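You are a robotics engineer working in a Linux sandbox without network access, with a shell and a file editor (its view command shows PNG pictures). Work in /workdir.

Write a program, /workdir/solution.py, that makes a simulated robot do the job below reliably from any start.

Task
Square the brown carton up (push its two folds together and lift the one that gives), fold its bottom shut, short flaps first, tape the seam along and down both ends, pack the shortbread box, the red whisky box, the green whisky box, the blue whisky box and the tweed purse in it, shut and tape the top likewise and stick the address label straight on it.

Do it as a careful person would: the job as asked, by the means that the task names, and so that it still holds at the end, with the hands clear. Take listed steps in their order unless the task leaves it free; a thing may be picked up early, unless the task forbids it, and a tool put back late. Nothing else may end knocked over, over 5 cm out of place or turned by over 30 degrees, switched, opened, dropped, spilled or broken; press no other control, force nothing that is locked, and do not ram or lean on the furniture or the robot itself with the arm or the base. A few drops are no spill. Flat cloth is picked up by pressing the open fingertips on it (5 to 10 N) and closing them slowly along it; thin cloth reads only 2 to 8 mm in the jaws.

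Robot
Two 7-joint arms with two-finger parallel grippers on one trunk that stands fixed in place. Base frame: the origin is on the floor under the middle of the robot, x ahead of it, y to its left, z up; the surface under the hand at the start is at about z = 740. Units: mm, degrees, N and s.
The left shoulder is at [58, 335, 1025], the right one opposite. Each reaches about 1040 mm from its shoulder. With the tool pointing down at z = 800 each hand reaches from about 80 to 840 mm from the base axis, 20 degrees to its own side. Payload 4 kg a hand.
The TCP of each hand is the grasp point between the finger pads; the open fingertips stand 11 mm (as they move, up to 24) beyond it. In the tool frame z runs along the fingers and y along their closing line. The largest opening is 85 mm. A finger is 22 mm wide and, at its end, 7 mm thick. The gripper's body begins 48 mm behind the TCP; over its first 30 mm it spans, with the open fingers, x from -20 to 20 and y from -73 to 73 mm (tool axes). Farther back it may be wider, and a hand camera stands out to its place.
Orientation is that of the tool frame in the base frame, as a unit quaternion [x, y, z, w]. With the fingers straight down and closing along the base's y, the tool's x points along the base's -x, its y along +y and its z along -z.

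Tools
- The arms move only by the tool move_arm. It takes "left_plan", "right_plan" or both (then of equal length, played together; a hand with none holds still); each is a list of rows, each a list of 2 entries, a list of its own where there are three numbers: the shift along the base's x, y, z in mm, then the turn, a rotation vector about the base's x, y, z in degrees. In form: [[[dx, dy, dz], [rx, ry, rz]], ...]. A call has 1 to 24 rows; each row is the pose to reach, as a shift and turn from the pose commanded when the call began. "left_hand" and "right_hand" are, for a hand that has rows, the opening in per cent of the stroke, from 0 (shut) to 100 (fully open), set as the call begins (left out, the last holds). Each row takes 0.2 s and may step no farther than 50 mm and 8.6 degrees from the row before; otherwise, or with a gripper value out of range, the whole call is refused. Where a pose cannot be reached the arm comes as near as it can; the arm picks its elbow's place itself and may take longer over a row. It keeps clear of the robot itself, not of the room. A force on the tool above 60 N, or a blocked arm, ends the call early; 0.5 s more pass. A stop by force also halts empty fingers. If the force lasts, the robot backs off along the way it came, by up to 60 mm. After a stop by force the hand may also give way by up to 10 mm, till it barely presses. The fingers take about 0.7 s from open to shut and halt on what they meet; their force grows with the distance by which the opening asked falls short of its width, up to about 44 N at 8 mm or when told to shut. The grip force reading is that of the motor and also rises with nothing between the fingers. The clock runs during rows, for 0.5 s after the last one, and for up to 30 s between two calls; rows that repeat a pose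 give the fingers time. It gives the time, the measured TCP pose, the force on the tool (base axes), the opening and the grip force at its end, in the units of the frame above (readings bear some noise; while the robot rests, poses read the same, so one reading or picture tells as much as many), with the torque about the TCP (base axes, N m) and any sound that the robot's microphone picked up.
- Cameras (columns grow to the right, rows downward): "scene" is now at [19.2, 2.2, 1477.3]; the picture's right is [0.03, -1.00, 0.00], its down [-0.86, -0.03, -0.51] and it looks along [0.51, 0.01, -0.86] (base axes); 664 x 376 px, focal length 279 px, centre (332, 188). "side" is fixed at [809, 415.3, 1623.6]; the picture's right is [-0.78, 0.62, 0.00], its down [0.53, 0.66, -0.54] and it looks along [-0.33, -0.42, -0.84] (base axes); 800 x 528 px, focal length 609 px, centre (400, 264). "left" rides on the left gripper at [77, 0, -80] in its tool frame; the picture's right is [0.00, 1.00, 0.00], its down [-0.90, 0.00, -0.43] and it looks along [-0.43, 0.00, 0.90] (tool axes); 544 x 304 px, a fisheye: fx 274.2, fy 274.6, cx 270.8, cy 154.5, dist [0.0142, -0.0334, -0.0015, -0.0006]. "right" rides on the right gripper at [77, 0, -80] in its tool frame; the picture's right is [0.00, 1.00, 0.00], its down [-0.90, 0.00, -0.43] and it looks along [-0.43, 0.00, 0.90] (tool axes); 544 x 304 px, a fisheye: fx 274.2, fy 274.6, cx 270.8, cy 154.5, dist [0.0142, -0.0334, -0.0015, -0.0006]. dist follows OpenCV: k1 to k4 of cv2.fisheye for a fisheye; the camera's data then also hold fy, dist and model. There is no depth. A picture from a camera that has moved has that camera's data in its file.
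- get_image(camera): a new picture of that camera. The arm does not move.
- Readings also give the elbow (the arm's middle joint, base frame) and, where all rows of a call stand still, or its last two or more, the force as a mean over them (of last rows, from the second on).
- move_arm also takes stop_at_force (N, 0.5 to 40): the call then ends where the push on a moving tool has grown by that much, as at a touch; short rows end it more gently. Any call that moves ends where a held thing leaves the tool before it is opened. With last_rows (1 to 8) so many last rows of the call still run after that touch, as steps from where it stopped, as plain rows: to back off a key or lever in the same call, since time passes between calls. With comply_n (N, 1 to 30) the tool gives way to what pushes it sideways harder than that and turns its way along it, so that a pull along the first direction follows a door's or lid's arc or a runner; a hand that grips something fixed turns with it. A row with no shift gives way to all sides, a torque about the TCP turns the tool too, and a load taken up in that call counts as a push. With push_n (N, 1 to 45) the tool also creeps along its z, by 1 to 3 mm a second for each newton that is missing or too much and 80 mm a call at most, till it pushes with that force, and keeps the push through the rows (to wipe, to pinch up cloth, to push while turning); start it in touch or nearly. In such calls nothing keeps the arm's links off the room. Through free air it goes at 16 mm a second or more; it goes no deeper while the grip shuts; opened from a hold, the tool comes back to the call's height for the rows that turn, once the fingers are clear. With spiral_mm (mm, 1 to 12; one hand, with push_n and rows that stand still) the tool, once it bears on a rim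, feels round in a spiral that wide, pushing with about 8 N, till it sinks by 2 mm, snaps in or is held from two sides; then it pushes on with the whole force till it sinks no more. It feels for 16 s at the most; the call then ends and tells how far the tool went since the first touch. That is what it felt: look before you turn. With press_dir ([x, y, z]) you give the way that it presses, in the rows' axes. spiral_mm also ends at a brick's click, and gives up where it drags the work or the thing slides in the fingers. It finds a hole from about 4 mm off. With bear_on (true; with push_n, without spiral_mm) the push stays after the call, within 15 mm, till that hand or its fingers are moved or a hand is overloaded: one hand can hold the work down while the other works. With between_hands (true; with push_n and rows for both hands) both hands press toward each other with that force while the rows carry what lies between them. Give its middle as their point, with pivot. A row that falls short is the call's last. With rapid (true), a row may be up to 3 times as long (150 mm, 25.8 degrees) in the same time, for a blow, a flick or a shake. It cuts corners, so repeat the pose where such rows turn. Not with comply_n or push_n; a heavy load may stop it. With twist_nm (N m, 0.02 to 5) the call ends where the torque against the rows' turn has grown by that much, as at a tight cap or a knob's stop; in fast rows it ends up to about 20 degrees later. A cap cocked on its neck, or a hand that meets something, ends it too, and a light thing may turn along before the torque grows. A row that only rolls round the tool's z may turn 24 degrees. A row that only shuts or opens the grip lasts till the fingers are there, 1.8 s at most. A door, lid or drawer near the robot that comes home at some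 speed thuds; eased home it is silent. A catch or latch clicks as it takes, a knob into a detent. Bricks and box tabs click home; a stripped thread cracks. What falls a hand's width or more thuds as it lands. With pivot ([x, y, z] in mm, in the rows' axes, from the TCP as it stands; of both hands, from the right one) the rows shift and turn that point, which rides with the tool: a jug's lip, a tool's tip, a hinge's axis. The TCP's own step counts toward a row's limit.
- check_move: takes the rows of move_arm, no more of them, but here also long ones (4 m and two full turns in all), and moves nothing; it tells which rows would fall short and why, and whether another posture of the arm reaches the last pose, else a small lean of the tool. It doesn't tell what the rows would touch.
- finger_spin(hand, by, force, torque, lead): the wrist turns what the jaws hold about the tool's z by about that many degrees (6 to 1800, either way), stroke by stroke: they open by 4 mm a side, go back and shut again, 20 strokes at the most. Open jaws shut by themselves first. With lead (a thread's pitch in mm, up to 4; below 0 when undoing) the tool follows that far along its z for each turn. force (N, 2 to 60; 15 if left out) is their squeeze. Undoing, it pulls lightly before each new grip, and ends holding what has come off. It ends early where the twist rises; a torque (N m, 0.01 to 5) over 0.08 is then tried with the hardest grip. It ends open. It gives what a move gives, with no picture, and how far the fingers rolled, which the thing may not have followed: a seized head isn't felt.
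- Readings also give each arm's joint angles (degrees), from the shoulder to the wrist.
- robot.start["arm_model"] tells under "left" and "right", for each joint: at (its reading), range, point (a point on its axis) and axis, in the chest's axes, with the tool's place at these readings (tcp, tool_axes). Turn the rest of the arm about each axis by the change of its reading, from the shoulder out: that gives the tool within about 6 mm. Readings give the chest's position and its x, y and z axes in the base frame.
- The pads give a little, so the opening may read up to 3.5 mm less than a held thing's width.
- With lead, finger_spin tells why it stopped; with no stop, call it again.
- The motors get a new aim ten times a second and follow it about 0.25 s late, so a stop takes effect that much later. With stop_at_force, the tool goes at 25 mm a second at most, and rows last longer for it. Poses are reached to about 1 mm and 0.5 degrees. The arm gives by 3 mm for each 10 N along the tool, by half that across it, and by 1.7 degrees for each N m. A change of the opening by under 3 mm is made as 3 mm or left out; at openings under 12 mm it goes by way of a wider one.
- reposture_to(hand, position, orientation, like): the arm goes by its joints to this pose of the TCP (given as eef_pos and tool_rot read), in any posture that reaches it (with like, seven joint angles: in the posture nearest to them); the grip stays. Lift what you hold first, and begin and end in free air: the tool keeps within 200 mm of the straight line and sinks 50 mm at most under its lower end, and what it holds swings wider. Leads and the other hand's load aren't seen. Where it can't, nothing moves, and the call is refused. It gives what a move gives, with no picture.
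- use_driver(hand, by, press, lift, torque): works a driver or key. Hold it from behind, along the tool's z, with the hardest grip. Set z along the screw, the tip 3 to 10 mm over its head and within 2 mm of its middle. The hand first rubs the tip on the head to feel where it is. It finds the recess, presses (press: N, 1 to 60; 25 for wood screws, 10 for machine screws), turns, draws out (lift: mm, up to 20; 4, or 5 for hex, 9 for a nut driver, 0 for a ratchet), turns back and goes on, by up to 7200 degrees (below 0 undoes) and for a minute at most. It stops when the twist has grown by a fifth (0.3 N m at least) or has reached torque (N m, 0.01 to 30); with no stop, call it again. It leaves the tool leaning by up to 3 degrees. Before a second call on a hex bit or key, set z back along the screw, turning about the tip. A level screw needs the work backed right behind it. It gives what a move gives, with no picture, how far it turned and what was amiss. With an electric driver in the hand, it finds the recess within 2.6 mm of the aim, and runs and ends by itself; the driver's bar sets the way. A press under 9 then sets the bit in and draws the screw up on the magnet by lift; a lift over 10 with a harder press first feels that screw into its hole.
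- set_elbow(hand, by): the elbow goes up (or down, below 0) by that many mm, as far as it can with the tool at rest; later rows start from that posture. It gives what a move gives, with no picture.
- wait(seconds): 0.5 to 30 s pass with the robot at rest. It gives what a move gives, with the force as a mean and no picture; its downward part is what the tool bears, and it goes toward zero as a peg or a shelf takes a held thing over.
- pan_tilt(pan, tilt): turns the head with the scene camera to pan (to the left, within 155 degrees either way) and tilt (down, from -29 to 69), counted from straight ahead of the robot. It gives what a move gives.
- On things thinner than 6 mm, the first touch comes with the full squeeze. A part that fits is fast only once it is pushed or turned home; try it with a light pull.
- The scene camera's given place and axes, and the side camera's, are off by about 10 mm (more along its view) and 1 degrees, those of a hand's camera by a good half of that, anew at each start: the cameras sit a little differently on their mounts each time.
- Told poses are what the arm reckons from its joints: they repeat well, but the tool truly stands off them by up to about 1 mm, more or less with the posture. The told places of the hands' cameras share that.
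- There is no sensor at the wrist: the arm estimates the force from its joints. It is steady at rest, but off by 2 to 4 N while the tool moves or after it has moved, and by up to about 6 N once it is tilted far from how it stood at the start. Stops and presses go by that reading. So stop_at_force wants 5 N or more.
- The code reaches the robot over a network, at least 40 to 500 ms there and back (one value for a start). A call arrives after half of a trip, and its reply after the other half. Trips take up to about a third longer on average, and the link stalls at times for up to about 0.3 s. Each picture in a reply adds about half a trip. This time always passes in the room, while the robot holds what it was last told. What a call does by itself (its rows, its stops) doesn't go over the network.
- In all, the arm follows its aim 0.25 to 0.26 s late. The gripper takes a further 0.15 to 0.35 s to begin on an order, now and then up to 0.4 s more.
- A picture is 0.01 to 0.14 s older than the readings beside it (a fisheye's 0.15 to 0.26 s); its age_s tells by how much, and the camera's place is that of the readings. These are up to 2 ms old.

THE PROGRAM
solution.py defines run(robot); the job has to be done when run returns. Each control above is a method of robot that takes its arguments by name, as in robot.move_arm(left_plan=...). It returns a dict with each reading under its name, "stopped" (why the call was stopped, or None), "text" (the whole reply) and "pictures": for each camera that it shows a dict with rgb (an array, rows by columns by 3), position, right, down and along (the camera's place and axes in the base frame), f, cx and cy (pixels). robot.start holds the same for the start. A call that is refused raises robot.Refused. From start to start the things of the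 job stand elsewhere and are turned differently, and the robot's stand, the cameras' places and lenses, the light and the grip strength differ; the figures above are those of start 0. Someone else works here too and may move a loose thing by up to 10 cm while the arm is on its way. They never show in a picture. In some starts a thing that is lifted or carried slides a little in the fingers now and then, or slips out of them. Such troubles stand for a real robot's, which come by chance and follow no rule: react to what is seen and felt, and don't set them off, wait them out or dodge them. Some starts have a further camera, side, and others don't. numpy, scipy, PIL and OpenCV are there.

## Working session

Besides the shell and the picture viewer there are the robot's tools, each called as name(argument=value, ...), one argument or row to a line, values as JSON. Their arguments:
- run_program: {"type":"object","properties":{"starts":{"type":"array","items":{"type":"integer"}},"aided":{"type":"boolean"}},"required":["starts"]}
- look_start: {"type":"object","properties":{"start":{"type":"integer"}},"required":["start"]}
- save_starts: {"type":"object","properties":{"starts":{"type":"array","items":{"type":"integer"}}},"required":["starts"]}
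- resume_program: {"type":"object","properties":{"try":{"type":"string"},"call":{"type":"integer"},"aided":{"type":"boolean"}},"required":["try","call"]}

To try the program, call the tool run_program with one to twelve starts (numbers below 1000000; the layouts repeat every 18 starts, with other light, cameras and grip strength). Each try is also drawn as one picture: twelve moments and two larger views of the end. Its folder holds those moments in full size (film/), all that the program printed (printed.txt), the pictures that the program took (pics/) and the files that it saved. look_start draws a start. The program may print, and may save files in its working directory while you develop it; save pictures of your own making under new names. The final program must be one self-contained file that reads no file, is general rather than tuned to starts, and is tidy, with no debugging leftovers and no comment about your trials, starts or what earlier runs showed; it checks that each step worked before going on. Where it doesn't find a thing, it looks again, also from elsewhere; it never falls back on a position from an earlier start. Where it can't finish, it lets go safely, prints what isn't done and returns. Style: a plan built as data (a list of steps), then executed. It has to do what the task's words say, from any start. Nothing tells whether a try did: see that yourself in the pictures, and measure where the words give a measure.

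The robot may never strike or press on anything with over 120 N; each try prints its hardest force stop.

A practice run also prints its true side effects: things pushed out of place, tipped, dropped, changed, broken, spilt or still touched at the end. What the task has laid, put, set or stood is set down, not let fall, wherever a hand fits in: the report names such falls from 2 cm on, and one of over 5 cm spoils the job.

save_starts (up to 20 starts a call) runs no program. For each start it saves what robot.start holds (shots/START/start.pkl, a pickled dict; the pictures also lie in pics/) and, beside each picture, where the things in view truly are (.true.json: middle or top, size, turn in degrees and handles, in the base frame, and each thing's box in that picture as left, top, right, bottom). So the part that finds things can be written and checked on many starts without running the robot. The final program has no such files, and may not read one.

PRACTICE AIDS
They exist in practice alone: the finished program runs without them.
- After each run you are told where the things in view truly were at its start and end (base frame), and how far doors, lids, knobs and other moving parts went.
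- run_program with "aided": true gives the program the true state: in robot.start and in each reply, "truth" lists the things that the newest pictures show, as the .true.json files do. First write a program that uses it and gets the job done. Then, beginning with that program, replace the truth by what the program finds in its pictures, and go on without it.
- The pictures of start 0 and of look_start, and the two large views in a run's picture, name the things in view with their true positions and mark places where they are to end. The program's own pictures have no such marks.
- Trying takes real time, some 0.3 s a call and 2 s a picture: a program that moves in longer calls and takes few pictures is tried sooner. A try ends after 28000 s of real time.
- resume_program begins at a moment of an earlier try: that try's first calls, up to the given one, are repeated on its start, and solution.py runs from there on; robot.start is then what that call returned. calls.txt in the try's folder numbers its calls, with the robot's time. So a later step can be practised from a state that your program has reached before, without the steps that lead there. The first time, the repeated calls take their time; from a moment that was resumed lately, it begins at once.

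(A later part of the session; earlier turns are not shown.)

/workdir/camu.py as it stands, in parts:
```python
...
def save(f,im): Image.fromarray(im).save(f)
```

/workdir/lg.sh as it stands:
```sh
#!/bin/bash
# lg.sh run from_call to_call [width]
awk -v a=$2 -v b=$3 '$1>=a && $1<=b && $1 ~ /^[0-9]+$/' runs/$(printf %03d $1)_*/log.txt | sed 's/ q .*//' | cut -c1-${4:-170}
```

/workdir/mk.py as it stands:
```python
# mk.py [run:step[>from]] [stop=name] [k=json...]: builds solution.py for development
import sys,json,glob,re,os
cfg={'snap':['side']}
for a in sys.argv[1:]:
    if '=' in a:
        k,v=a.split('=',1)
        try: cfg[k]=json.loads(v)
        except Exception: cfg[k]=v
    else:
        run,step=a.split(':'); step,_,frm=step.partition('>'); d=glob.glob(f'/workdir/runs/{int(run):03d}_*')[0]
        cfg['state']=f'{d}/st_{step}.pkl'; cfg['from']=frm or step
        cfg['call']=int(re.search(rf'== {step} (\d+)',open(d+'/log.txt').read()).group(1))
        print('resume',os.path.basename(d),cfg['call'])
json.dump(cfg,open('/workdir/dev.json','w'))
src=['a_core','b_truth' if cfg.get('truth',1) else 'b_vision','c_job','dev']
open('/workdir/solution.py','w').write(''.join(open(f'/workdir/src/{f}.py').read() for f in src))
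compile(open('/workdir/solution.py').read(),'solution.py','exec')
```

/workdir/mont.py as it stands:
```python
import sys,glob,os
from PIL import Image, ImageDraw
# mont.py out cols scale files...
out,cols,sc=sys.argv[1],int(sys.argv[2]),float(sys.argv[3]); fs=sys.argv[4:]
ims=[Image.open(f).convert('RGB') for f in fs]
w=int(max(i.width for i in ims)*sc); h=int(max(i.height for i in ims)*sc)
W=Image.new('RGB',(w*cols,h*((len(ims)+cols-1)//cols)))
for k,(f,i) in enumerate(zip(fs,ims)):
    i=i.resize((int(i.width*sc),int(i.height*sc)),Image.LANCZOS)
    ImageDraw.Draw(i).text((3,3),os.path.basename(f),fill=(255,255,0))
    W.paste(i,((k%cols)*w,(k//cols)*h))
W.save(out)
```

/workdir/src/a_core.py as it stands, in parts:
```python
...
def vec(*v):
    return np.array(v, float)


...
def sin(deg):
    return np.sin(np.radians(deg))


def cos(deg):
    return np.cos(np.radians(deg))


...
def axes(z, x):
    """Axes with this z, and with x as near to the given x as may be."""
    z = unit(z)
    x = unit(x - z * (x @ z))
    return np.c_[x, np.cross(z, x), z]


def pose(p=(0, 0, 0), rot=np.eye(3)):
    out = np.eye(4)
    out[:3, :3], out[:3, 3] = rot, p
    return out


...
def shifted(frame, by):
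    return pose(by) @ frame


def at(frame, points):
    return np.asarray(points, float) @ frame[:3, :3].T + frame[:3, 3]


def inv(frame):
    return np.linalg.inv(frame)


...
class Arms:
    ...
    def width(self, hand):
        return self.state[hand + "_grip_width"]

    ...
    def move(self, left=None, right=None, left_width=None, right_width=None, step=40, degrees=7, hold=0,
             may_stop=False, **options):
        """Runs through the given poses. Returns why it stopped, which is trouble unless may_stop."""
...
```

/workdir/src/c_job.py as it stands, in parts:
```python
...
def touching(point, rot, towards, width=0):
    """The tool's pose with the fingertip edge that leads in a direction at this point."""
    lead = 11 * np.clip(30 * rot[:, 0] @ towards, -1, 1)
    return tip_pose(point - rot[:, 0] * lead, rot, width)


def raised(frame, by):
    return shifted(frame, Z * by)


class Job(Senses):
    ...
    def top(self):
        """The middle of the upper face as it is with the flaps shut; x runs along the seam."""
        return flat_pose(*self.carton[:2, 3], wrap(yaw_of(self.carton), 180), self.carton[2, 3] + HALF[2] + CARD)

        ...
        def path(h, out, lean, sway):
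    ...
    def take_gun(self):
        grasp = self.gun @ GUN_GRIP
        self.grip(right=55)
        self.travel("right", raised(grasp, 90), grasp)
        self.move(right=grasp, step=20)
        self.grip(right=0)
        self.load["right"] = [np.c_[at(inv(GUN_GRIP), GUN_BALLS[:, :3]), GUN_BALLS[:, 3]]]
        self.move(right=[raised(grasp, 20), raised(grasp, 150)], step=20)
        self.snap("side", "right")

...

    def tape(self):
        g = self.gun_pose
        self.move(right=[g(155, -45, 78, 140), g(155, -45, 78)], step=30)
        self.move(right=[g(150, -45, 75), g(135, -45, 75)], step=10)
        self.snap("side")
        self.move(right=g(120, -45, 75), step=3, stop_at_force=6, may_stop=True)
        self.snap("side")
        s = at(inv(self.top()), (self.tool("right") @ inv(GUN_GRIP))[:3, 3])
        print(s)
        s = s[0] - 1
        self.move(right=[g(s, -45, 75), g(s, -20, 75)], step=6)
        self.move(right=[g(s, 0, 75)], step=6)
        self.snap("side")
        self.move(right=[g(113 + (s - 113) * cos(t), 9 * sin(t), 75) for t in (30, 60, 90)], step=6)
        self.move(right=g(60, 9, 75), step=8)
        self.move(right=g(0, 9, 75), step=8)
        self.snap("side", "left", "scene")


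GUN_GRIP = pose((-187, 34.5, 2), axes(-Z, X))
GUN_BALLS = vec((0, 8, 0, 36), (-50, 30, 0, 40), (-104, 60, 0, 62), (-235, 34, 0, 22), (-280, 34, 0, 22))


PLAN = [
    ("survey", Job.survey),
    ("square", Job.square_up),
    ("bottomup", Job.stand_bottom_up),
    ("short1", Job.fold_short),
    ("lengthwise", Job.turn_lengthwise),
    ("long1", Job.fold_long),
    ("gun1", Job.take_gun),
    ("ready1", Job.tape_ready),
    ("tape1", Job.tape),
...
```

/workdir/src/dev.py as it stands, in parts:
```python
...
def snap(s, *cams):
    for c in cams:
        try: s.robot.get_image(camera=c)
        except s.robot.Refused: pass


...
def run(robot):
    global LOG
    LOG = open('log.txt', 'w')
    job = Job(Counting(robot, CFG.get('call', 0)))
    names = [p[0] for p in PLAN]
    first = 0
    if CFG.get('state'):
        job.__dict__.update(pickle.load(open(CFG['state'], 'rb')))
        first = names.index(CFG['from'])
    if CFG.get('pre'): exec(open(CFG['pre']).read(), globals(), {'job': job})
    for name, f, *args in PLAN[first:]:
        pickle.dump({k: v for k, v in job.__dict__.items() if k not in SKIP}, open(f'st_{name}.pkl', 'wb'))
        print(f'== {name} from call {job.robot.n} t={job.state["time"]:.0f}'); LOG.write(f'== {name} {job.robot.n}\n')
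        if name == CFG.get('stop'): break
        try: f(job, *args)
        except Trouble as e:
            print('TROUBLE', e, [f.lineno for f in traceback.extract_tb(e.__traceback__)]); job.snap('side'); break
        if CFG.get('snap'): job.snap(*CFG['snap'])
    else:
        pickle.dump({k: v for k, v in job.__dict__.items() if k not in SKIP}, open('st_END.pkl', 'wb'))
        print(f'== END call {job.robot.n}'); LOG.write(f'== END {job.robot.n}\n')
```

resume_program(
  try="028_start0",
  call=88,
  aided=true,
)

```text
start 0: the program ran to its end; ended at 360 s after 33 calls; force stops 0; side effects: parcel is still touched; parcel back is still touched; parcel back top is still touched; parcel front top is still touched; picture: runs/029_start0/film.png
truly, at the start (base frame, mm): brown carton middle [483.0, -17.0, 742.0], turned -86.0 degrees; shortbread box middle [566.0, 215.0, 758.0], turned -105.0 degrees; brown carton inside top [439.0, -21.0, 818.0], turned -86.0 degrees; whisky box middle [333.0, 197.0, 758.0], turned 94.0 degrees; whisky box middle [403.0, 183.0, 758.0], turned -85.0 degrees; whisky box middle [678.0, 57.0, 758.0], turned -149.0 degrees; tweed purse middle [722.0, 212.0, 752.0], turned 54.0 degrees; address label middle [710.0, -386.0, 815.0], turned -101.0 degrees; brown carton back bottom flap middle [406.0, -173.0, 751.0], turned to 0.0 degrees (shut 90.0, open 0.0); brown carton back wall middle [495.0, -167.0, 751.0], turned to 178.0 degrees (shut 90.0, open 0.0); blue connector middle [495.0, 341.0, 748.0], turned 176.0 degrees; red connector middle [445.0, 344.0, 748.0], turned 176.0 degrees; white connector middle [395.0, 347.0, 748.0], turned 176.0 degrees; brown carton back top flap middle [583.0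, -160.0, 751.0], turned to 0.0 degrees (shut 90.0, open 0.0); yellow connector middle [348.0, 350.0, 748.0], turned 176.0 degrees; red tape gun middle [486.0, -361.0, 769.0], turned -9.0 degrees
truly, at the end (base frame, mm): brown carton middle [441.0, 154.0, 866.0], turned -170.0 degrees; shortbread box middle [568.0, 224.0, 758.0], turned -107.0 degrees; brown carton inside top [455.0, 78.0, 910.0], turned -170.0 degrees; whisky box middle [333.0, 197.0, 758.0], turned 94.0 degrees; whisky box middle [398.0, 206.0, 758.0], turned -81.0 degrees; whisky box middle [678.0, 57.0, 758.0], turned -149.0 degrees; tweed purse middle [722.0, 212.0, 752.0], turned 54.0 degrees; address label middle [710.0, -386.0, 815.0], turned -101.0 degrees; brown carton front top flap middle [442.0, 149.0, 777.0], turned to 8.7 degrees (shut 90.0, open 0.0); brown carton back top flap middle [460.0, 11.0, 777.0], turned to 13.4 degrees (shut 90.0, open 0.0); brown carton back wall middle [462.0, 2.0, 865.0], turned to 92.6 degrees (shut 90.0, open 0.0); brown carton back bottom flap middle [456.0, 31.0, 939.0], turned to 52.4 degrees (shut 90.0, open 0.0); brown carton front bottom flap middle [446.0, 124.0, 940.0], turned to 52.3 degrees (shut 90.0, open 0.0); brown carton left top flap middle [561.0, 98.0, 780.0], turned to 0.1 degrees (shut 90.0, open 0.0); brown carton left wall middle [561.0, 98.0, 865.0], turned to 87.5 degrees (shut 90.0, open 0.0); brown carton left bottom flap middle [524.0, 92.0, 913.0], turned to 88.8 degrees (shut 90.0, open 0.0)
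truly, parts that move: brown carton back bottom flap turns from 90 (shut) to 0 (open) degrees: 0 at the start, 0 to 52.8 on the way, 52.4 at the end; brown carton back wall turns from 90 (shut) to 0 (open) degrees: 178 at the start, 91.3 to 178 on the way, 92.6 at the end; brown carton back top flap turns from 90 (shut) to 0 (open) degrees: 0 at the start, 0 to 13.4 on the way, 13.4 at the end; brown carton front bottom flap turns from 90 (shut) to 0 (open) degrees: 52.8 at the start, 52.3 to 52.8 on the way, 52.3 at the end; brown carton left bottom flap turns from 90 (shut) to 0 (open) degrees: 88.1 at the start, 88.1 to 88.8 on the way, 88.8 at the end; brown carton right bottom flap turns from 90 (shut) to 0 (open) degrees: 90 at the start, 89.8 to 90 on the way, 89.8 at the end; brown carton left wall turns from 90 (shut) to 0 (open) degrees: 88.7 at the start, 87.4 to 88.7 on the way, 87.5 at the end; brown carton right wall turns from 90 (shut) to 0 (open) degrees: 88.7 at the start, 87.4 to 88.7 on the way, 87.4 at the end
== survey from call 0 t=275
== square from call 1 t=275
2 ['heard: thud']
== bottomup from call 24 t=338
carton off [-40.7 164.4] -85.0
TROUBLE the left hand fell short [801, 599, 589, 492, 290]
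```

```bash
cd /workdir && sed -i "s/LOG = open('log.txt', 'w')/LOG = open('log.txt', 'w', buffering=1)/" src/dev.py && python - <<'E'
s=open('/workdir/mk.py').read()
s=s.replace("cfg={'snap':['side']}","cfg={'snap':['side']}\nopen('/workdir/solution.py','w').write('def run(robot): print(\"BUILD FAILED\")\\n')")
s=s.replace("""int(re.search(rf'== {step} (\\d+)',open(d+'/log.txt').read()).group(1))""","""int(re.search(rf'== {step} (?:from )?call (\\d+)',open(d+'/printed.txt').read()).group(1))""")
open('/workdir/mk.py','w').write(s)
E
python mk.py '28:ready1' gun=1
```

```text
resume 028_start0 88
```

resume_program(
  try="028_start0",
  call=88,
  aided=true,
)

```text
start 0: the program ran to its end; ended at 311 s after 26 calls; force stops 0; side effects: parcel back bottom is still touched; parcel front bottom is still touched; tape gun is still touched; picture: runs/030_start0/film.png
truly, at the start (base frame, mm): brown carton middle [483.0, -17.0, 742.0], turned -86.0 degrees; shortbread box middle [566.0, 215.0, 758.0], turned -105.0 degrees; brown carton inside top [439.0, -21.0, 818.0], turned -86.0 degrees; whisky box middle [333.0, 197.0, 758.0], turned 94.0 degrees; whisky box middle [403.0, 183.0, 758.0], turned -85.0 degrees; whisky box middle [678.0, 57.0, 758.0], turned -149.0 degrees; tweed purse middle [722.0, 212.0, 752.0], turned 54.0 degrees; address label middle [710.0, -386.0, 815.0], turned -101.0 degrees; brown carton back bottom flap middle [406.0, -173.0, 751.0], turned to 0.0 degrees (shut 90.0, open 0.0); brown carton back wall middle [495.0, -167.0, 751.0], turned to 178.0 degrees (shut 90.0, open 0.0); blue connector middle [495.0, 341.0, 748.0], turned 176.0 degrees; red connector middle [445.0, 344.0, 748.0], turned 176.0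 degrees; white connector middle [395.0, 347.0, 748.0], turned 176.0 degrees; brown carton back top flap middle [583.0, -160.0, 751.0], turned to 0.0 degrees (shut 90.0, open 0.0); yellow connector middle [348.0, 350.0, 748.0], turned 176.0 degrees; red tape gun middle [486.0, -361.0, 769.0], turned -9.0 degrees
truly, at the end (base frame, mm): brown carton middle [472.0, 21.0, 866.0], turned 177.0 degrees; shortbread box middle [566.0, 215.0, 758.0], turned -105.0 degrees; brown carton inside top [467.0, -56.0, 911.0], turned 177.0 degrees; whisky box middle [333.0, 197.0, 758.0], turned 94.0 degrees; whisky box middle [403.0, 183.0, 758.0], turned -85.0 degrees; whisky box middle [678.0, 57.0, 758.0], turned -149.0 degrees; tweed purse middle [722.0, 212.0, 752.0], turned 54.0 degrees; address label middle [710.0, -386.0, 815.0], turned -101.0 degrees; brown carton right bottom flap middle [392.0, -52.0, 913.0], turned to 90.6 degrees (shut 90.0, open 0.0); red tape gun middle [588.0, -61.0, 1075.0], turned 19.0 degrees; brown carton right wall middle [354.0, -50.0, 866.0], turned to 88.9 degrees (shut 90.0, open 0.0); brown carton back bottom flap middle [462.0, -94.0, 917.0], turned to 90.3 degrees (shut 90.0, open 0.0); brown carton front bottom flap middle [469.0, -17.0, 917.0], turned to 90.4 degrees (shut 90.0, open 0.0); brown carton back wall middle [460.0, -133.0, 866.0], turned to 91.1 degrees (shut 90.0, open 0.0); brown carton left bottom flap middle [539.0, -60.0, 913.0], turned to 90.5 degrees (shut 90.0, open 0.0); brown carton right top flap middle [354.0, -49.0, 781.0], turned to -0.0 degrees (shut 90.0, open 0.0)
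truly, parts that move: brown carton back bottom flap turns from 90 (shut) to 0 (open) degrees: 0 at the start, 0 to 90.3 on the way, 90.3 at the end; brown carton back wall turns from 90 (shut) to 0 (open) degrees: 178 at the start, 91.1 to 178 on the way, 91.1 at the end; brown carton back top flap turns from 90 (shut) to 0 (open) degrees: 0 at the start, 0 to 0 on the way, 0 at the end; brown carton front bottom flap turns from 90 (shut) to 0 (open) degrees: 52.8 at the start, 52.8 to 90.4 on the way, 90.4 at the end; brown carton left bottom flap turns from 90 (shut) to 0 (open) degrees: 88.1 at the start, 88.1 to 90.5 on the way, 90.5 at the end; brown carton right bottom flap turns from 90 (shut) to 0 (open) degrees: 90 at the start, 90 to 90.6 on the way, 90.6 at the end; brown carton right wall turns from 90 (shut) to 0 (open) degrees: 88.7 at the start, 88.6 to 88.9 on the way, 88.9 at the end; brown carton left wall turns from 90 (shut) to 0 (open) degrees: 88.7 at the start, 88.7 to 88.7 on the way, 88.7 at the end
== ready1 from call 88 t=275
carton off [ 1. -1.] 0.0
== tape1 from call 99 t=295
[121.7  -1.1 -45.7]
== END call 114
```

```bash
cd /workdir && ./lg.sh 30 88 114 200 | sed 's/ B[bw].*G/ G/'; ls runs/030_start0/pics | grep png | tr '\n' ' '; python mont.py v/m.png 3 0.6 $(ls runs/030_start0/pics/*.png | tail -12)
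```

```text
89 l471,15,1039 F1,-1,-1 w0 r516,-270,1052 F2,-1,-6 w22 G[557,-290,1033]y-45t45 Lb88 Lw89 Rb90 Rw89 
90 l471,15,1039 F1,-1,-1 w0 r534,-201,1085 F1,-2,-4 w22 G[543,-194,1036]y145t97 Lb88 Lw89 Rb90 Rw89 
91 l471,16,1039 F0,-1,0 w70 r534,-201,1085 F1,-2,-3 w22 G[543,-194,1035]y145t97 Lb88 Lw89 Rb90 Rw89 
92 l713,-39,1137 F1,0,-1 w70 r534,-201,1085 F1,-2,-3 w22 G[543,-194,1035]y145t97 Lb88 Lw89 Rb90 Rw89 
93 l387,-51,1018 F1,1,-1 w70 r534,-201,1085 F2,-2,-2 w22 G[543,-194,1035]y145t97 Lb88 Rb90 Rw89 
94 l388,-52,944 F0,2,10 w71 r534,-201,1085 F2,-2,-2 w22 G[542,-194,1035]y145t97 Lb89 Rb90 Rw89 
95 l388,-52,936 F0,3,16 w72 r534,-201,1085 F2,-2,-2 w22 G[542,-194,1035]y145t97 Lb90 Rb90 Rw89 
100 l388,-52,936 F0,3,18 w72 r695,-69,1049 F2,-3,-2 w22 G[703,-63,1000]y145t97 Lb90 Rb90 Rw89 
101 l388,-52,936 F0,4,19 w72 r684,-69,1046 F3,-1,-2 w22 G[690,-62,996]y151t97 Lb90 Rb90 Rw89 
103 l388,-52,936 F0,3,18 w72 r671,-69,1046 F6,-2,-2 w22 G[677,-62,996]y151t97 Lb90 Rb90 Rw89 
105 l388,-52,936 F0,3,18 w72 r671,-68,1070 F4,-3,-4 w22 G[677,-62,1021]y151t97 Lb90 Rb90 Rw89 
106 l388,-52,936 F0,3,18 w72 r671,-68,1091 F4,-2,-2 w22 G[676,-61,1041]y151t97 Lb90 Rb90 Rw89 
108 l388,-52,936 F0,3,18 w72 r663,-68,1100 F5,-2,-2 w22 G[669,-62,1051]y150t97 Lb90 Rb90 Rw89 
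109 l387,-52,936 F-1,3,18 w72 r618,-68,1111 F16,-3,17 w26 G[635,-62,1066]y88t97 Lb90 Rb91 Rw89 
110 l387,-53,936 F-1,3,18 w72 r558,-65,1110 F18,-1,16 w36 G[588,-61,1075]y19t97 Lb90 Rb91 Rw89 
120_side.png 129_side.png 130_scene.png 131_left.png 132_side.png 135_side.png 137_side.png 140_side.png 144_side.png 145_left.png 146_scene.png 147_side.png 
```

View /workdir/v/m.png

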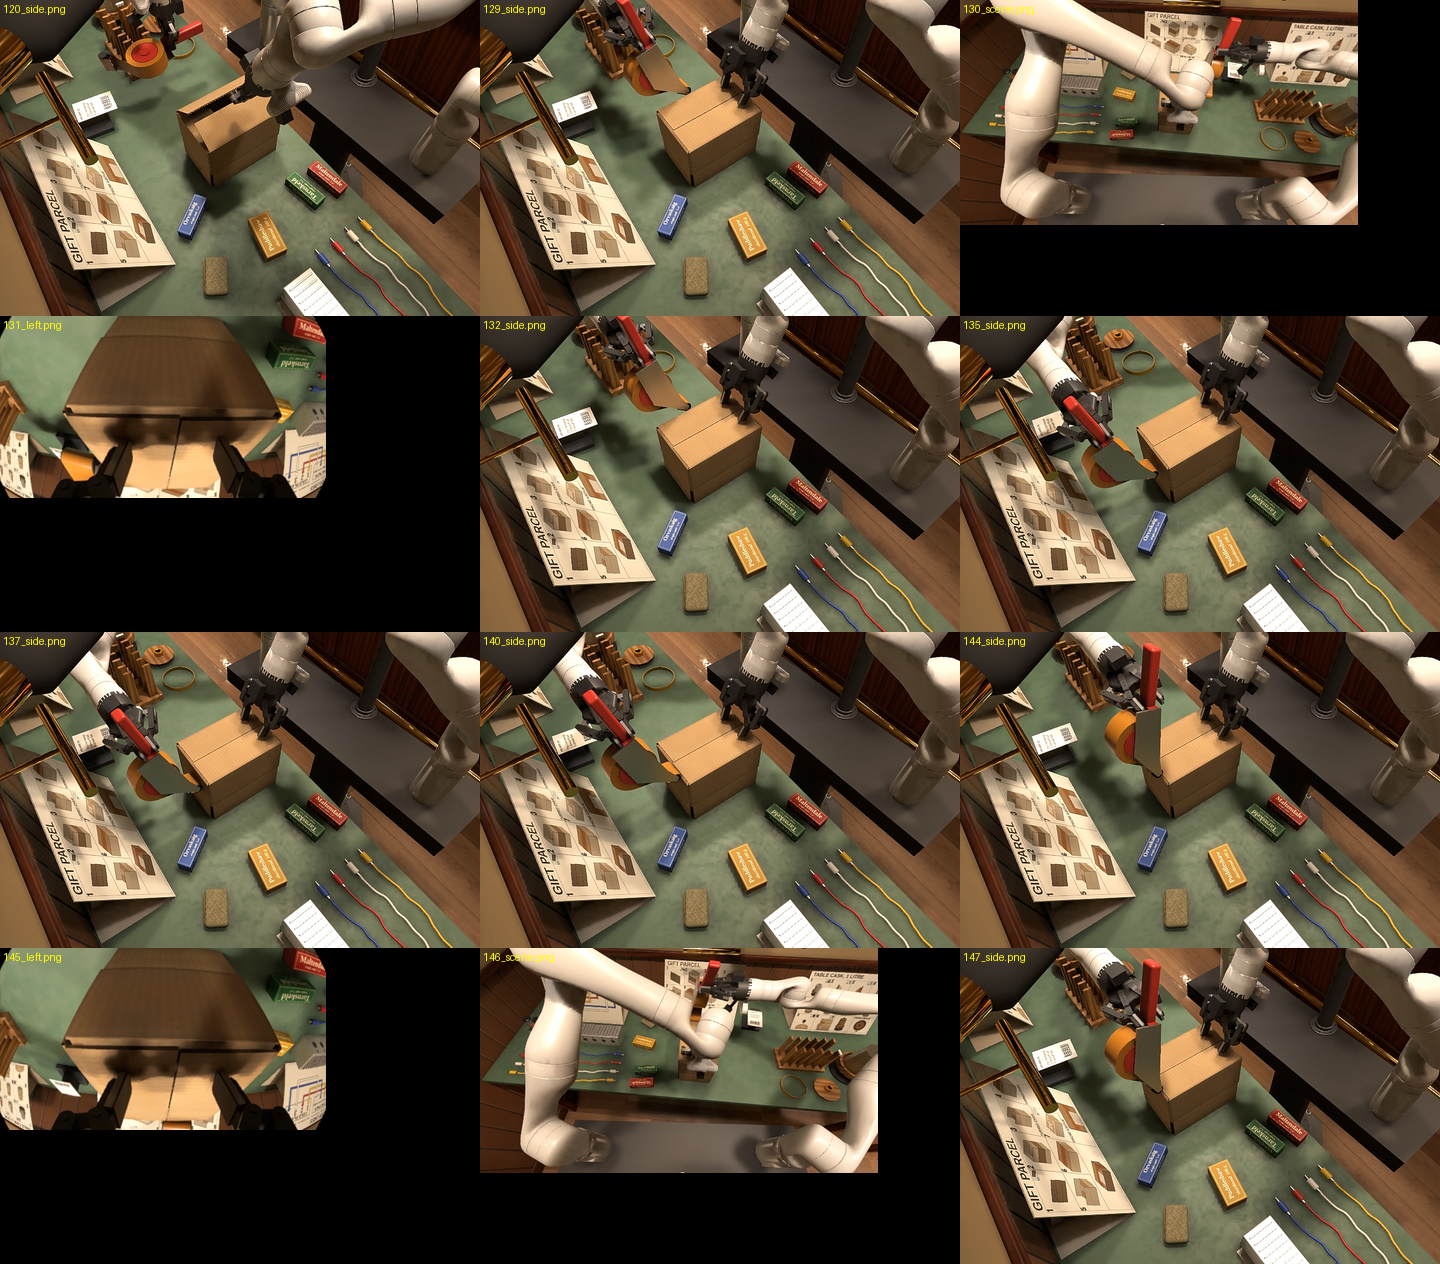

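```bash
cd /workdir && cat > crop.py <<'E'
import sys
from PIL import Image, ImageDraw
import numpy as np, os
# crop.py out cols scale x0 y0 x1 y1 files...
out,cols,sc=sys.argv[1],int(sys.argv[2]),float(sys.argv[3]); box=tuple(map(int,sys.argv[4:8])); fs=sys.argv[8:]
w,h=int((box[2]-box[0])*sc),int((box[3]-box[1])*sc)
W=Image.new('RGB',(w*cols,h*((len(fs)+cols-1)//cols)))
for k,f in enumerate(fs):
    i=Image.open(f).convert('RGB').crop(box).resize((w,h),Image.LANCZOS)
    i=Image.fromarray((255*(np.array(i)/255.)**0.65).astype('uint8'))
    ImageDraw.Draw(i).text((3,3),os.path.basename(f),fill=(255,255,0)); W.paste(i,((k%cols)*w,(k//cols)*h))
W.save(out)
E
P=runs/030_start0/pics; python crop.py v/m.png 2 3.2 200 130 400 300 $P/135_side.png $P/137_side.png $P/140_side.png $P/144_side.png; ls runs/028_start0/pics/*.png | tail -3
```

```text
runs/028_start0/pics/116_right.png
runs/028_start0/pics/117_side.png
runs/028_start0/pics/118_side.png
```

View /workdir/v/m.png

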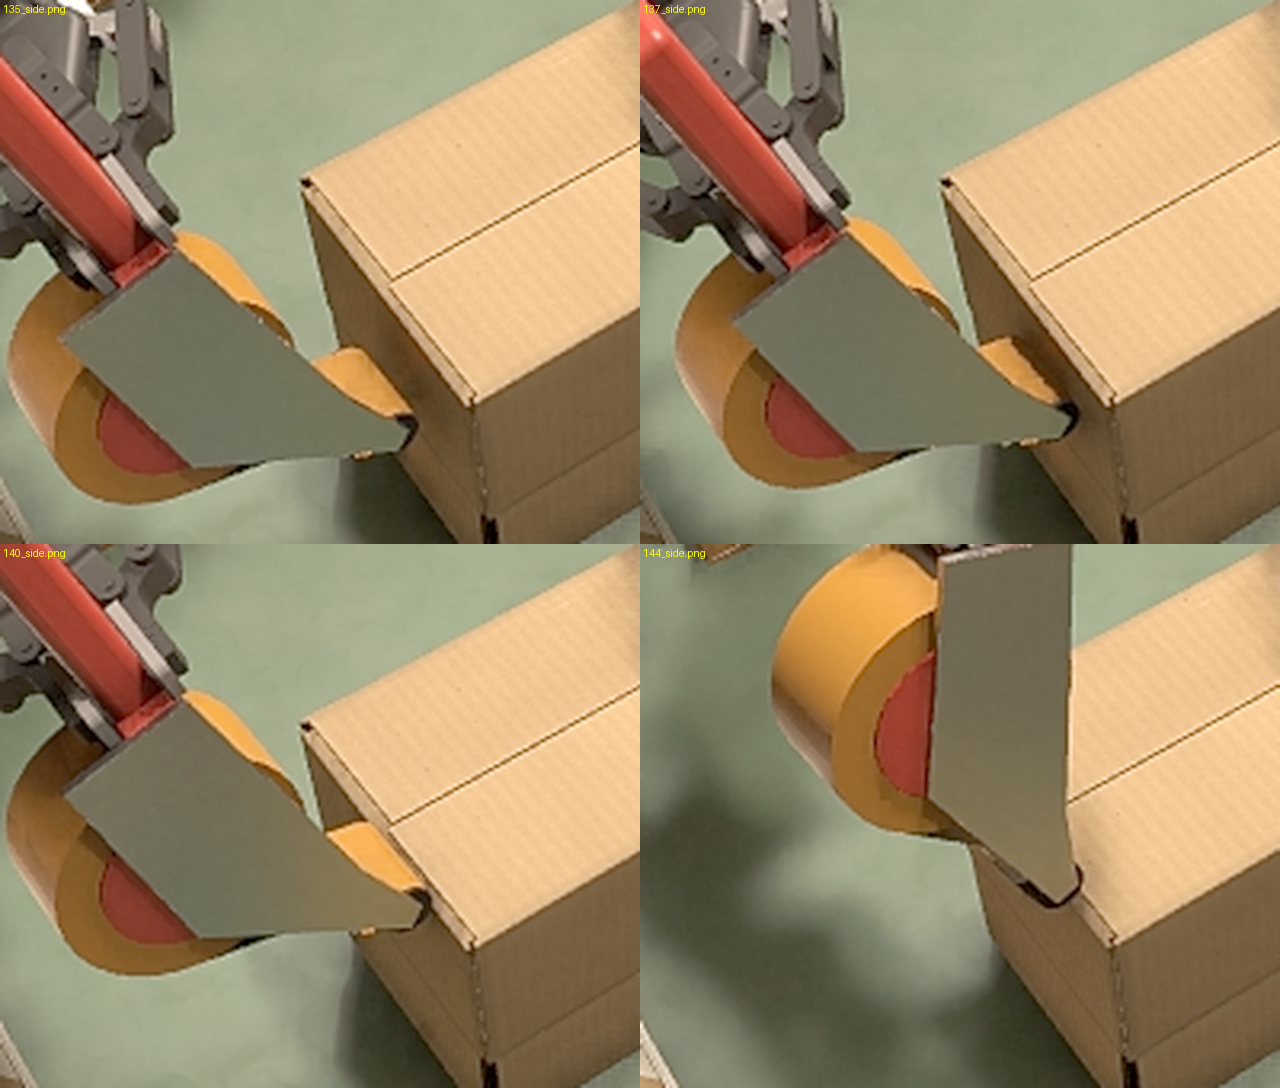

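```bash
cd /workdir && ./lg.sh 28 81 88 200 | sed 's/ B[bw].*G/ G/'; python crop.py v/a.png 1 1.6 0 0 544 304 runs/028_start0/pics/116_right.png; python crop.py v/b.png 1 3.5 150 0 380 150 runs/028_start0/pics/117_side.png; python mont.py v/m.png 2 0.85 v/a.png v/b.png
```

```text
81 l471,15,1039 F1,-1,-1 w0 r464,-122,1040 F0,0,0 w55 Bb53 Bw91 C[473,21,866]y177t90 Fb53 Lb88 Lw89 Rb90 Rw89 
82 l471,15,1039 F2,-1,-1 w0 r439,-370,861 F1,2,1 w55 G[486,-361,769]y-9t0 Lb88 Rb90 
83 l471,15,1039 F2,-1,0 w0 r439,-370,771 F1,1,0 w55 G[486,-361,769]y-9t0 Lb88 Rb90 
84 l471,15,1039 F2,-1,0 w0 r439,-370,771 F0,1,1 w22 G[486,-360,769]y-10t0 Lb88 Rb90 
85 l471,15,1039 F2,-1,-1 w0 r439,-370,921 F1,1,-5 w22 G[487,-360,915]y-9t6 Lb88 Rb90 
```

View /workdir/v/m.png

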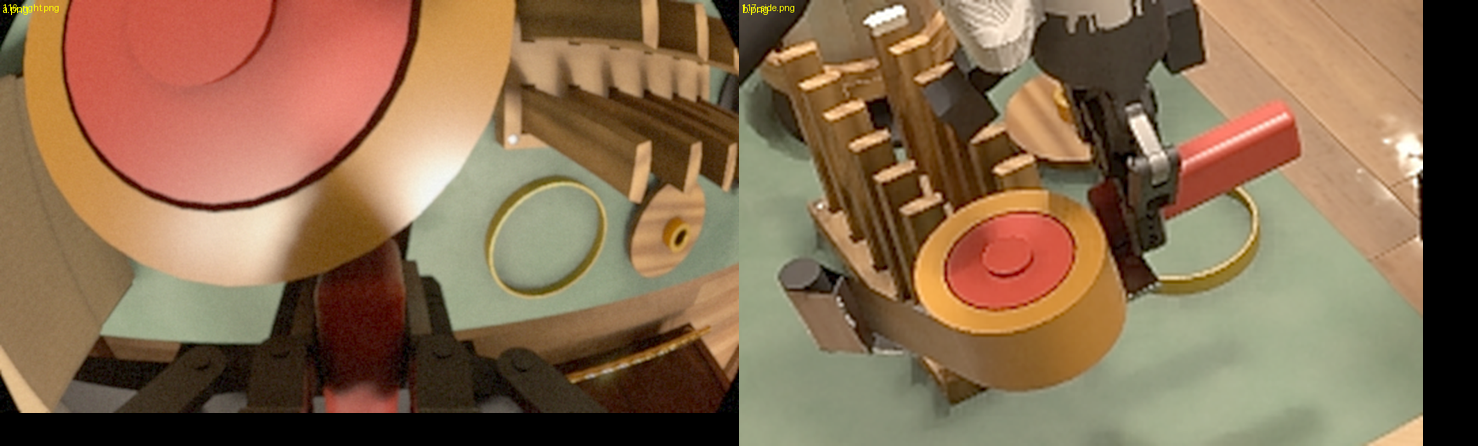

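```bash
cd /workdir
cat > pre.py <<'E'
global GUN_GRIP
GUN_GRIP = pose((-187, 34.5, 2), axes(vec(sin(7), 0, -cos(7)), X))
g = job.gun_pose
job.move(right=[g(0, 25, 90, 140), g(85, 25, 90), g(85, 14, 90)], step=20)
job.move(right=job.aim['right'], hold=6, push_n=10, press_dir=[0, 0, -1])
job.snap('side')
for k in range(4):
    job.move(right=shifted(job.aim['right'], -job.top()[:3, 0] * 25), step=4, push_n=10, press_dir=[0, 0, -1])
    print(job.state['right_ft_force'], job.state['right_torque'], job.width('right'))
    if k % 2: job.snap('side')
job.move(right=raised(job.aim['right'], 20), step=4)
print(job.state['right_ft_force'], job.state['right_torque'], job.width('right'))
job.snap('side', 'right')
print([t for t in job.state['truth'] if 'tape' in t['name']])
E
python mk.py '30:tape1' gun=1 pre=/workdir/pre.py stop=tape1
```

```text
resume 030_start0 99
```

resume_program(
  try="030_start0",
  call=99,
  aided=true,
)

```text
start 0: the program ran to its end; ended at 312 s after 12 calls; force stops 0; side effects: parcel back bottom is still touched; parcel front bottom is still touched; tape gun is still touched; picture: runs/031_start0/film.png
truly, at the start (base frame, mm): brown carton middle [483.0, -17.0, 742.0], turned -86.0 degrees; shortbread box middle [566.0, 215.0, 758.0], turned -105.0 degrees; brown carton inside top [439.0, -21.0, 818.0], turned -86.0 degrees; whisky box middle [333.0, 197.0, 758.0], turned 94.0 degrees; whisky box middle [403.0, 183.0, 758.0], turned -85.0 degrees; whisky box middle [678.0, 57.0, 758.0], turned -149.0 degrees; tweed purse middle [722.0, 212.0, 752.0], turned 54.0 degrees; address label middle [710.0, -386.0, 815.0], turned -101.0 degrees; brown carton back bottom flap middle [406.0, -173.0, 751.0],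 turned to 0.0 degrees (shut 90.0, open 0.0); brown carton back wall middle [495.0, -167.0, 751.0], turned to 178.0 degrees (shut 90.0, open 0.0); blue connector middle [495.0, 341.0, 748.0], turned 176.0 degrees; red connector middle [445.0, 344.0, 748.0], turned 176.0 degrees; white connector middle [395.0, 347.0, 748.0], turned 176.0 degrees; brown carton back top flap middle [583.0, -160.0, 751.0], turned to 0.0 degrees (shut 90.0, open 0.0); yellow connector middle [348.0, 350.0, 748.0], turned 176.0 degrees; red tape gun middle [486.0, -361.0, 769.0], turned -9.0 degrees
truly, at the end (base frame, mm): brown carton middle [473.0, 22.0, 866.0], turned 177.0 degrees; shortbread box middle [566.0, 215.0, 758.0], turned -105.0 degrees; brown carton inside top [468.0, -55.0, 911.0], turned 177.0 degrees; whisky box middle [333.0, 197.0, 758.0], turned 94.0 degrees; whisky box middle [403.0, 183.0, 758.0], turned -85.0 degrees; whisky box middle [678.0, 57.0, 758.0], turned -149.0 degrees; tweed purse middle [722.0, 212.0, 752.0], turned 54.0 degrees; address label middle [710.0, -386.0, 815.0], turned -101.0 degrees; brown carton right bottom flap middle [393.0, -51.0, 913.0], turned to 90.0 degrees (shut 90.0, open 0.0); red tape gun middle [505.0, -59.0, 1089.0], turned -160.0 degrees; brown carton right wall middle [355.0, -48.0, 866.0], turned to 88.6 degrees (shut 90.0, open 0.0); brown carton back bottom flap middle [463.0, -93.0, 917.0], turned to 90.3 degrees (shut 90.0, open 0.0); brown carton front bottom flap middle [470.0, -16.0, 917.0], turned to 90.3 degrees (shut 90.0, open 0.0); brown carton back wall middle [460.0, -131.0, 866.0], turned to 91.4 degrees (shut 90.0, open 0.0); brown carton left bottom flap middle [540.0, -58.0, 913.0], turned to 90.0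 degrees (shut 90.0, open 0.0); brown carton right top flap middle [355.0, -48.0, 782.0], turned to -0.0 degrees (shut 90.0, open 0.0)
truly, parts that move: brown carton back bottom flap turns from 90 (shut) to 0 (open) degrees: 0 at the start, 0 to 90.3 on the way, 90.3 at the end; brown carton back wall turns from 90 (shut) to 0 (open) degrees: 178 at the start, 91.3 to 178 on the way, 91.4 at the end; brown carton back top flap turns from 90 (shut) to 0 (open) degrees: 0 at the start, 0 to 0 on the way, 0 at the end; brown carton front bottom flap turns from 90 (shut) to 0 (open) degrees: 52.8 at the start, 52.8 to 90.3 on the way, 90.3 at the end; brown carton left bottom flap turns from 90 (shut) to 0 (open) degrees: 88.1 at the start, 88.1 to 90 on the way, 90 at the end; brown carton right bottom flap turns from 90 (shut) to 0 (open) degrees: 90 at the start, 90 to 90 on the way, 90 at the end; brown carton right wall turns from 90 (shut) to 0 (open) degrees: 88.7 at the start, 88.6 to 88.7 on the way, 88.6 at the end; brown carton left wall turns from 90 (shut) to 0 (open) degrees: 88.7 at the start, 88.7 to 88.7 on the way, 88.7 at the end
101 ['heard: rip']
103 ['heard: rip']
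[4.5, -1.4, 6.5] [-0.37, 0.11, 0.52] 22.0
104 ['heard: rip, rip']
[4.9, -2.0, 4.4] [-0.11, -0.09, 0.49] 22.0
106 ['heard: rip']
[5.0, -2.0, 4.2] [-0.07, -0.08, 0.59] 22.0
107 ['heard: rip']
[4.1, -1.2, 6.5] [0.03, 0.03, 0.39] 22.0
[0.8, -2.3, -4.3] [-0.08, -0.07, -0.02] 22.0
[{'name': 'red tape gun', 'centre': [505.0, -59.0, 1089.0], 'size': [307.0, 125.0, 58.0], 'yaw': -152.0, 'tilt': 90, 'foot_top_z': [936.0, 1243.0], 'handles': [[488.0, -58.0, 1183.0]]}]
== tape1 from call 111 t=311
```

```bash
cd /workdir && ./lg.sh 31 100 111 200 | sed 's/ B[bw].*G/ G/;s/Lb.*Rw[0-9]*//'; P=runs/031_start0/pics; python crop.py v/m.png 2 3.0 220 110 440 280 $(ls $P/*side.png | tail -4)
```

```text
100 l388,-52,936 F0,3,18 w72 r588,-63,1120 F1,-2,-1 w22 G[605,-63,1073]y118t90  
101 l388,-52,936 F0,3,18 w72 r588,-63,1119 F2,-2,6 w22 G[605,-63,1072]y132t90  ['heard: rip']
103 l388,-52,936 F1,2,18 w72 r563,-62,1119 F4,-1,6 w22 G[580,-62,1072]y140t90  ['heard: rip']
104 l388,-52,936 F1,2,18 w72 r538,-62,1119 F5,-2,4 w22 G[555,-61,1072]y153t90  ['heard: rip, rip']
106 l388,-52,936 F1,3,18 w72 r513,-60,1119 F5,-2,4 w22 G[530,-60,1072]y-174t90  ['heard: rip']
107 l388,-52,936 F1,3,18 w72 r488,-58,1119 F4,-1,6 w22 G[505,-58,1072]y-170t90  ['heard: rip']
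109 l388,-52,936 F0,3,18 w72 r488,-59,1136 F1,-2,-4 w22 G[505,-59,1089]y-152t90  
```

View /workdir/v/m.png

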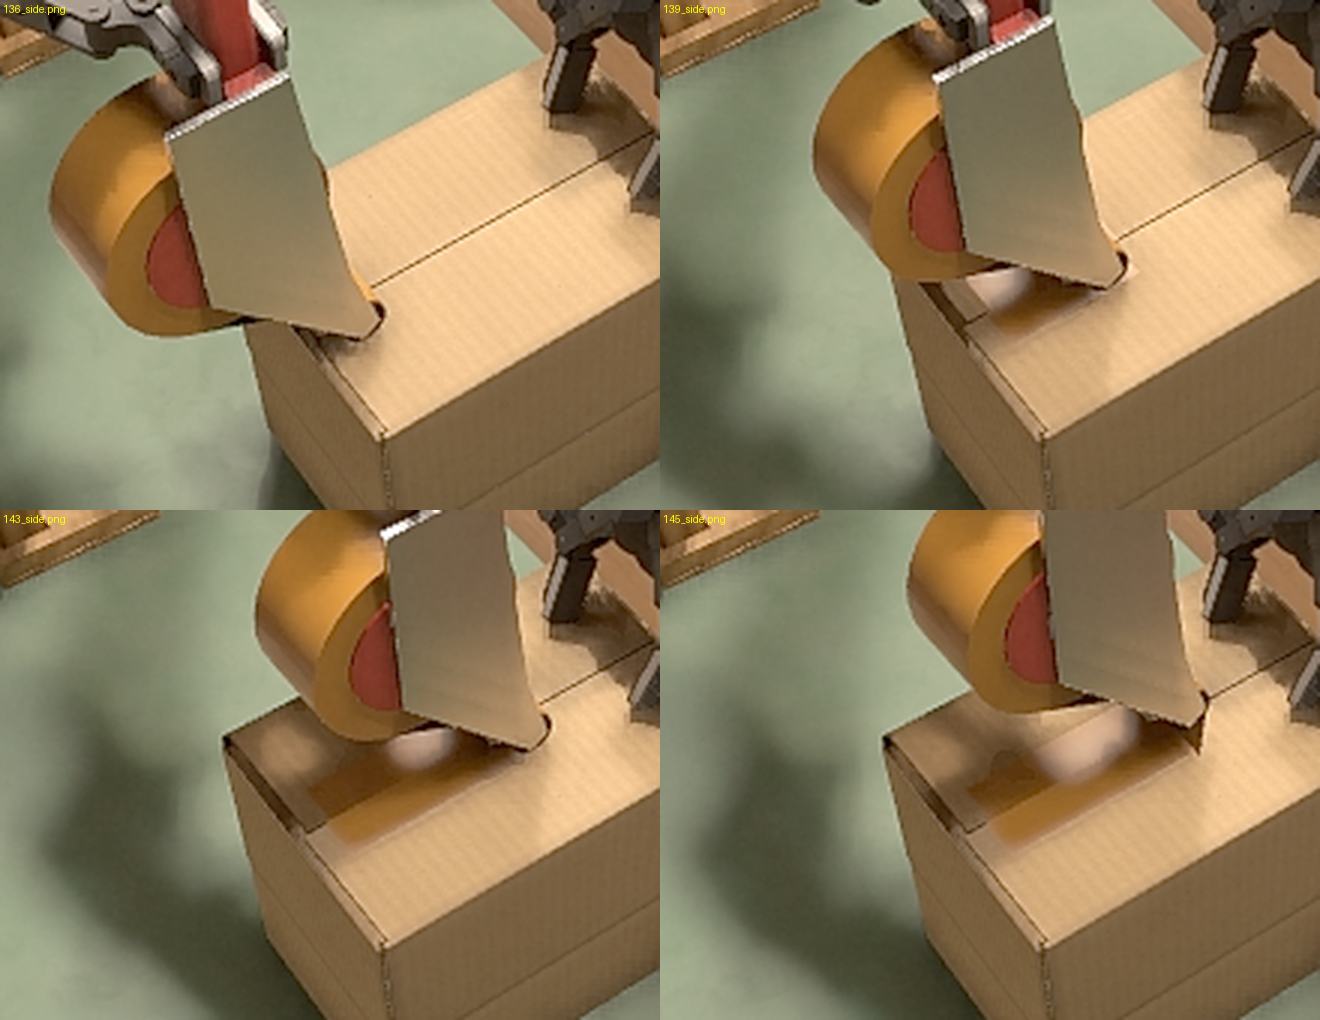

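```bash
cd /workdir
python - <<'E'
s=open('/workdir/src/c_job.py').read()
a=s.index('    def tape(self)'); b=s.index('GUN_GRIP =')
s=s[:a]+'''    def tape(self):
        g, top = self.gun_pose, self.top()
        down = dict(push_n=10, press_dir=[0, 0, -1])
        self.move(right=[g(155, -48, 78, 140), g(155, -48, 65), g(135, -48, 62)], step=30)
        self.move(right=g(117, -48, 62), step=3, hold=2)
        self.snap("side")
        self.move(right=[g(117, -10, 62)], step=4)
        self.snap("side")
        self.move(right=[g(118, 0, 64), g(119, 9, 68), g(113, 15, 74), g(102, 14, 80)], step=4)
        self.move(right=self.aim["right"], hold=5, **down)
        self.snap("side")
        height = at(inv(top), (self.aim["right"] @ inv(GUN_GRIP))[:3, 3])[2]
        print(height)
        self.move(right=[g(70, height, 90), g(-10, height, 90)], step=5, **down)
        rot = axes(-top[:3, 1] * sin(35) - Z * cos(35), -top[:3, 0])
        hold = touching(at(top, (-30, 55, 0)), rot, -Z)
        self.move(left=raised(self.aim["left"], 25), step=15)
        self.move(left=[shifted(self.aim["left"], top[:3, 1] * 90), shifted(hold, top[:3, 1] * 20 + Z * 25), raised(hold, 8)], left_width=0)
        self.move(left=raised(hold, 3), hold=6, push_n=16, press_dir=[0, 0, -1], bear_on=True)
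        self.snap("side")
        self.move(right=g(-106, height, 90), step=5, **down)
        self.snap("side")
        self.move(right=[g(-120, 12, 90), g(-165, 5, 90)], step=5)
        self.snap("side")
        for h in (-15, -28, -38, -45):
            self.move(right=g(-167, h, 90), step=4)
            self.snap("side")
        self.move(right=[g(-185, -45, 90), g(-185, 0, 90)], step=5)
        self.snap("side", "scene")


'''+s[b:]
s=s.replace("GUN_GRIP = pose((-187, 34.5, 2), axes(-Z, X))","GUN_GRIP = pose((-190, 34.5, 2), axes(vec(sin(7), 0, -cos(7)), X))")
s=s.replace("grasp = self.gun @ GUN_GRIP","grasp = self.gun @ pose((-187, 34.5, 2), axes(-Z, X))")
open('/workdir/src/c_job.py','w').write(s)
E
python mk.py && python mock.py 0 3 10 12 2>&1 | cut -c1-200 | head -30; python mk.py '30:tape1' gun=1
```

```text
14.000000000000114
0 t=371 cpu=4  tape1{arms=-23 Jr=4 roomr=-16}
14.0
3 t=373 cpu=4  tape1{arms=-23 roomr=-7}
14.000000000000114
10 t=351 cpu=4  bottomup{roomr=-2} tape1{arms=-23 Jr=0 roomr=-14}
14.000000000000341
12 t=354 cpu=4  bottomup{Jl=4 roomr=6} tape1{arms=-23 Jr=2 roomr=-9}
resume 030_start0 99
```

resume_program(
  try="030_start0",
  call=99,
  aided=true,
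)

```text
start 0: the program ran to its end; ended at 344 s after 32 calls; force stops 0; side effects: parcel front bottom is still touched; tape gun is still touched; picture: runs/032_start0/film.png
truly, at the start (base frame, mm): brown carton middle [483.0, -17.0, 742.0], turned -86.0 degrees; shortbread box middle [566.0, 215.0, 758.0], turned -105.0 degrees; brown carton inside top [439.0, -21.0, 818.0], turned -86.0 degrees; whisky box middle [333.0, 197.0, 758.0], turned 94.0 degrees; whisky box middle [403.0, 183.0, 758.0], turned -85.0 degrees; whisky box middle [678.0, 57.0, 758.0], turned -149.0 degrees; tweed purse middle [722.0, 212.0, 752.0], turned 54.0 degrees; address label middle [710.0, -386.0, 815.0], turned -101.0 degrees; brown carton back bottom flap middle [406.0, -173.0, 751.0], turned to 0.0 degrees (shut 90.0, open 0.0); brown carton back wall middle [495.0, -167.0, 751.0], turned to 178.0 degrees (shut 90.0, open 0.0); blue connector middle [495.0, 341.0, 748.0], turned 176.0 degrees; red connector middle [445.0, 344.0, 748.0], turned 176.0 degrees; white connector middle [395.0, 347.0, 748.0], turned 176.0 degrees; brown carton back top flap middle [583.0, -160.0, 751.0], turned to 0.0 degrees (shut 90.0, open 0.0); yellow connector middle [348.0, 350.0, 748.0], turned 176.0 degrees; red tape gun middle [486.0, -361.0, 769.0], turned -9.0 degrees
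truly, at the end (base frame, mm): brown carton middle [473.0, 20.0, 866.0], turned 177.0 degrees; shortbread box middle [566.0, 215.0, 758.0], turned -105.0 degrees; brown carton inside top [468.0, -56.0, 911.0], turned 177.0 degrees; whisky box middle [333.0, 197.0, 758.0], turned 94.0 degrees; whisky box middle [403.0, 183.0, 758.0], turned -85.0 degrees; whisky box middle [678.0, 57.0, 758.0], turned -149.0 degrees; tweed purse middle [722.0, 212.0, 752.0], turned 54.0 degrees; address label middle [710.0, -386.0, 815.0], turned -101.0 degrees; brown carton front bottom flap middle [470.0, -18.0, 917.0], turned to 90.3 degrees (shut 90.0, open 0.0); red tape gun middle [336.0, -50.0, 1062.0], turned -117.0 degrees; brown carton right bottom flap middle [393.0, -53.0, 913.0], turned to 90.1 degrees (shut 90.0, open 0.0); brown carton back bottom flap middle [462.0, -95.0, 917.0], turned to 90.3 degrees (shut 90.0, open 0.0); brown carton left bottom flap middle [540.0, -60.0, 913.0], turned to 90.0 degrees (shut 90.0, open 0.0); brown carton right wall middle [355.0, -50.0, 866.0], turned to 88.6 degrees (shut 90.0, open 0.0); brown carton back wall middle [460.0, -133.0, 866.0], turned to 91.4 degrees (shut 90.0, open 0.0); brown carton front top flap middle [473.0, 21.0, 778.0], turned to -0.7 degrees (shut 90.0, open 0.0)
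truly, parts that move: brown carton back bottom flap turns from 90 (shut) to 0 (open) degrees: 0 at the start, 0 to 90.3 on the way, 90.3 at the end; brown carton back wall turns from 90 (shut) to 0 (open) degrees: 178 at the start, 91.4 to 178 on the way, 91.4 at the end; brown carton back top flap turns from 90 (shut) to 0 (open) degrees: 0 at the start, 0 to 0 on the way, 0 at the end; brown carton right bottom flap turns from 90 (shut) to 0 (open) degrees: 90 at the start, 90 to 90.1 on the way, 90.1 at the end; brown carton right wall turns from 90 (shut) to 0 (open) degrees: 88.6 at the start, 88.6 to 88.6 on the way, 88.6 at the end; brown carton front bottom flap turns from 90 (shut) to 0 (open) degrees: 90.3 at the start, 90.3 to 90.3 on the way, 90.3 at the end; brown carton left bottom flap turns from 90 (shut) to 0 (open) degrees: 90 at the start, 90 to 90 on the way, 90 at the end; brown carton right top flap turns from 90 (shut) to 0 (open) degrees: -0 at the start, -0 to -0 on the way, -0 at the end
== tape1 from call 99 t=296
107 ['heard: rip']
10.299029290648264
109 ['heard: rip, rip, rip']
110 ['heard: rip']
111 ['stopped in row 2 (left hand): the held thing left the tool']
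116 ['heard: rip, rip, rip']
== END call 131
```

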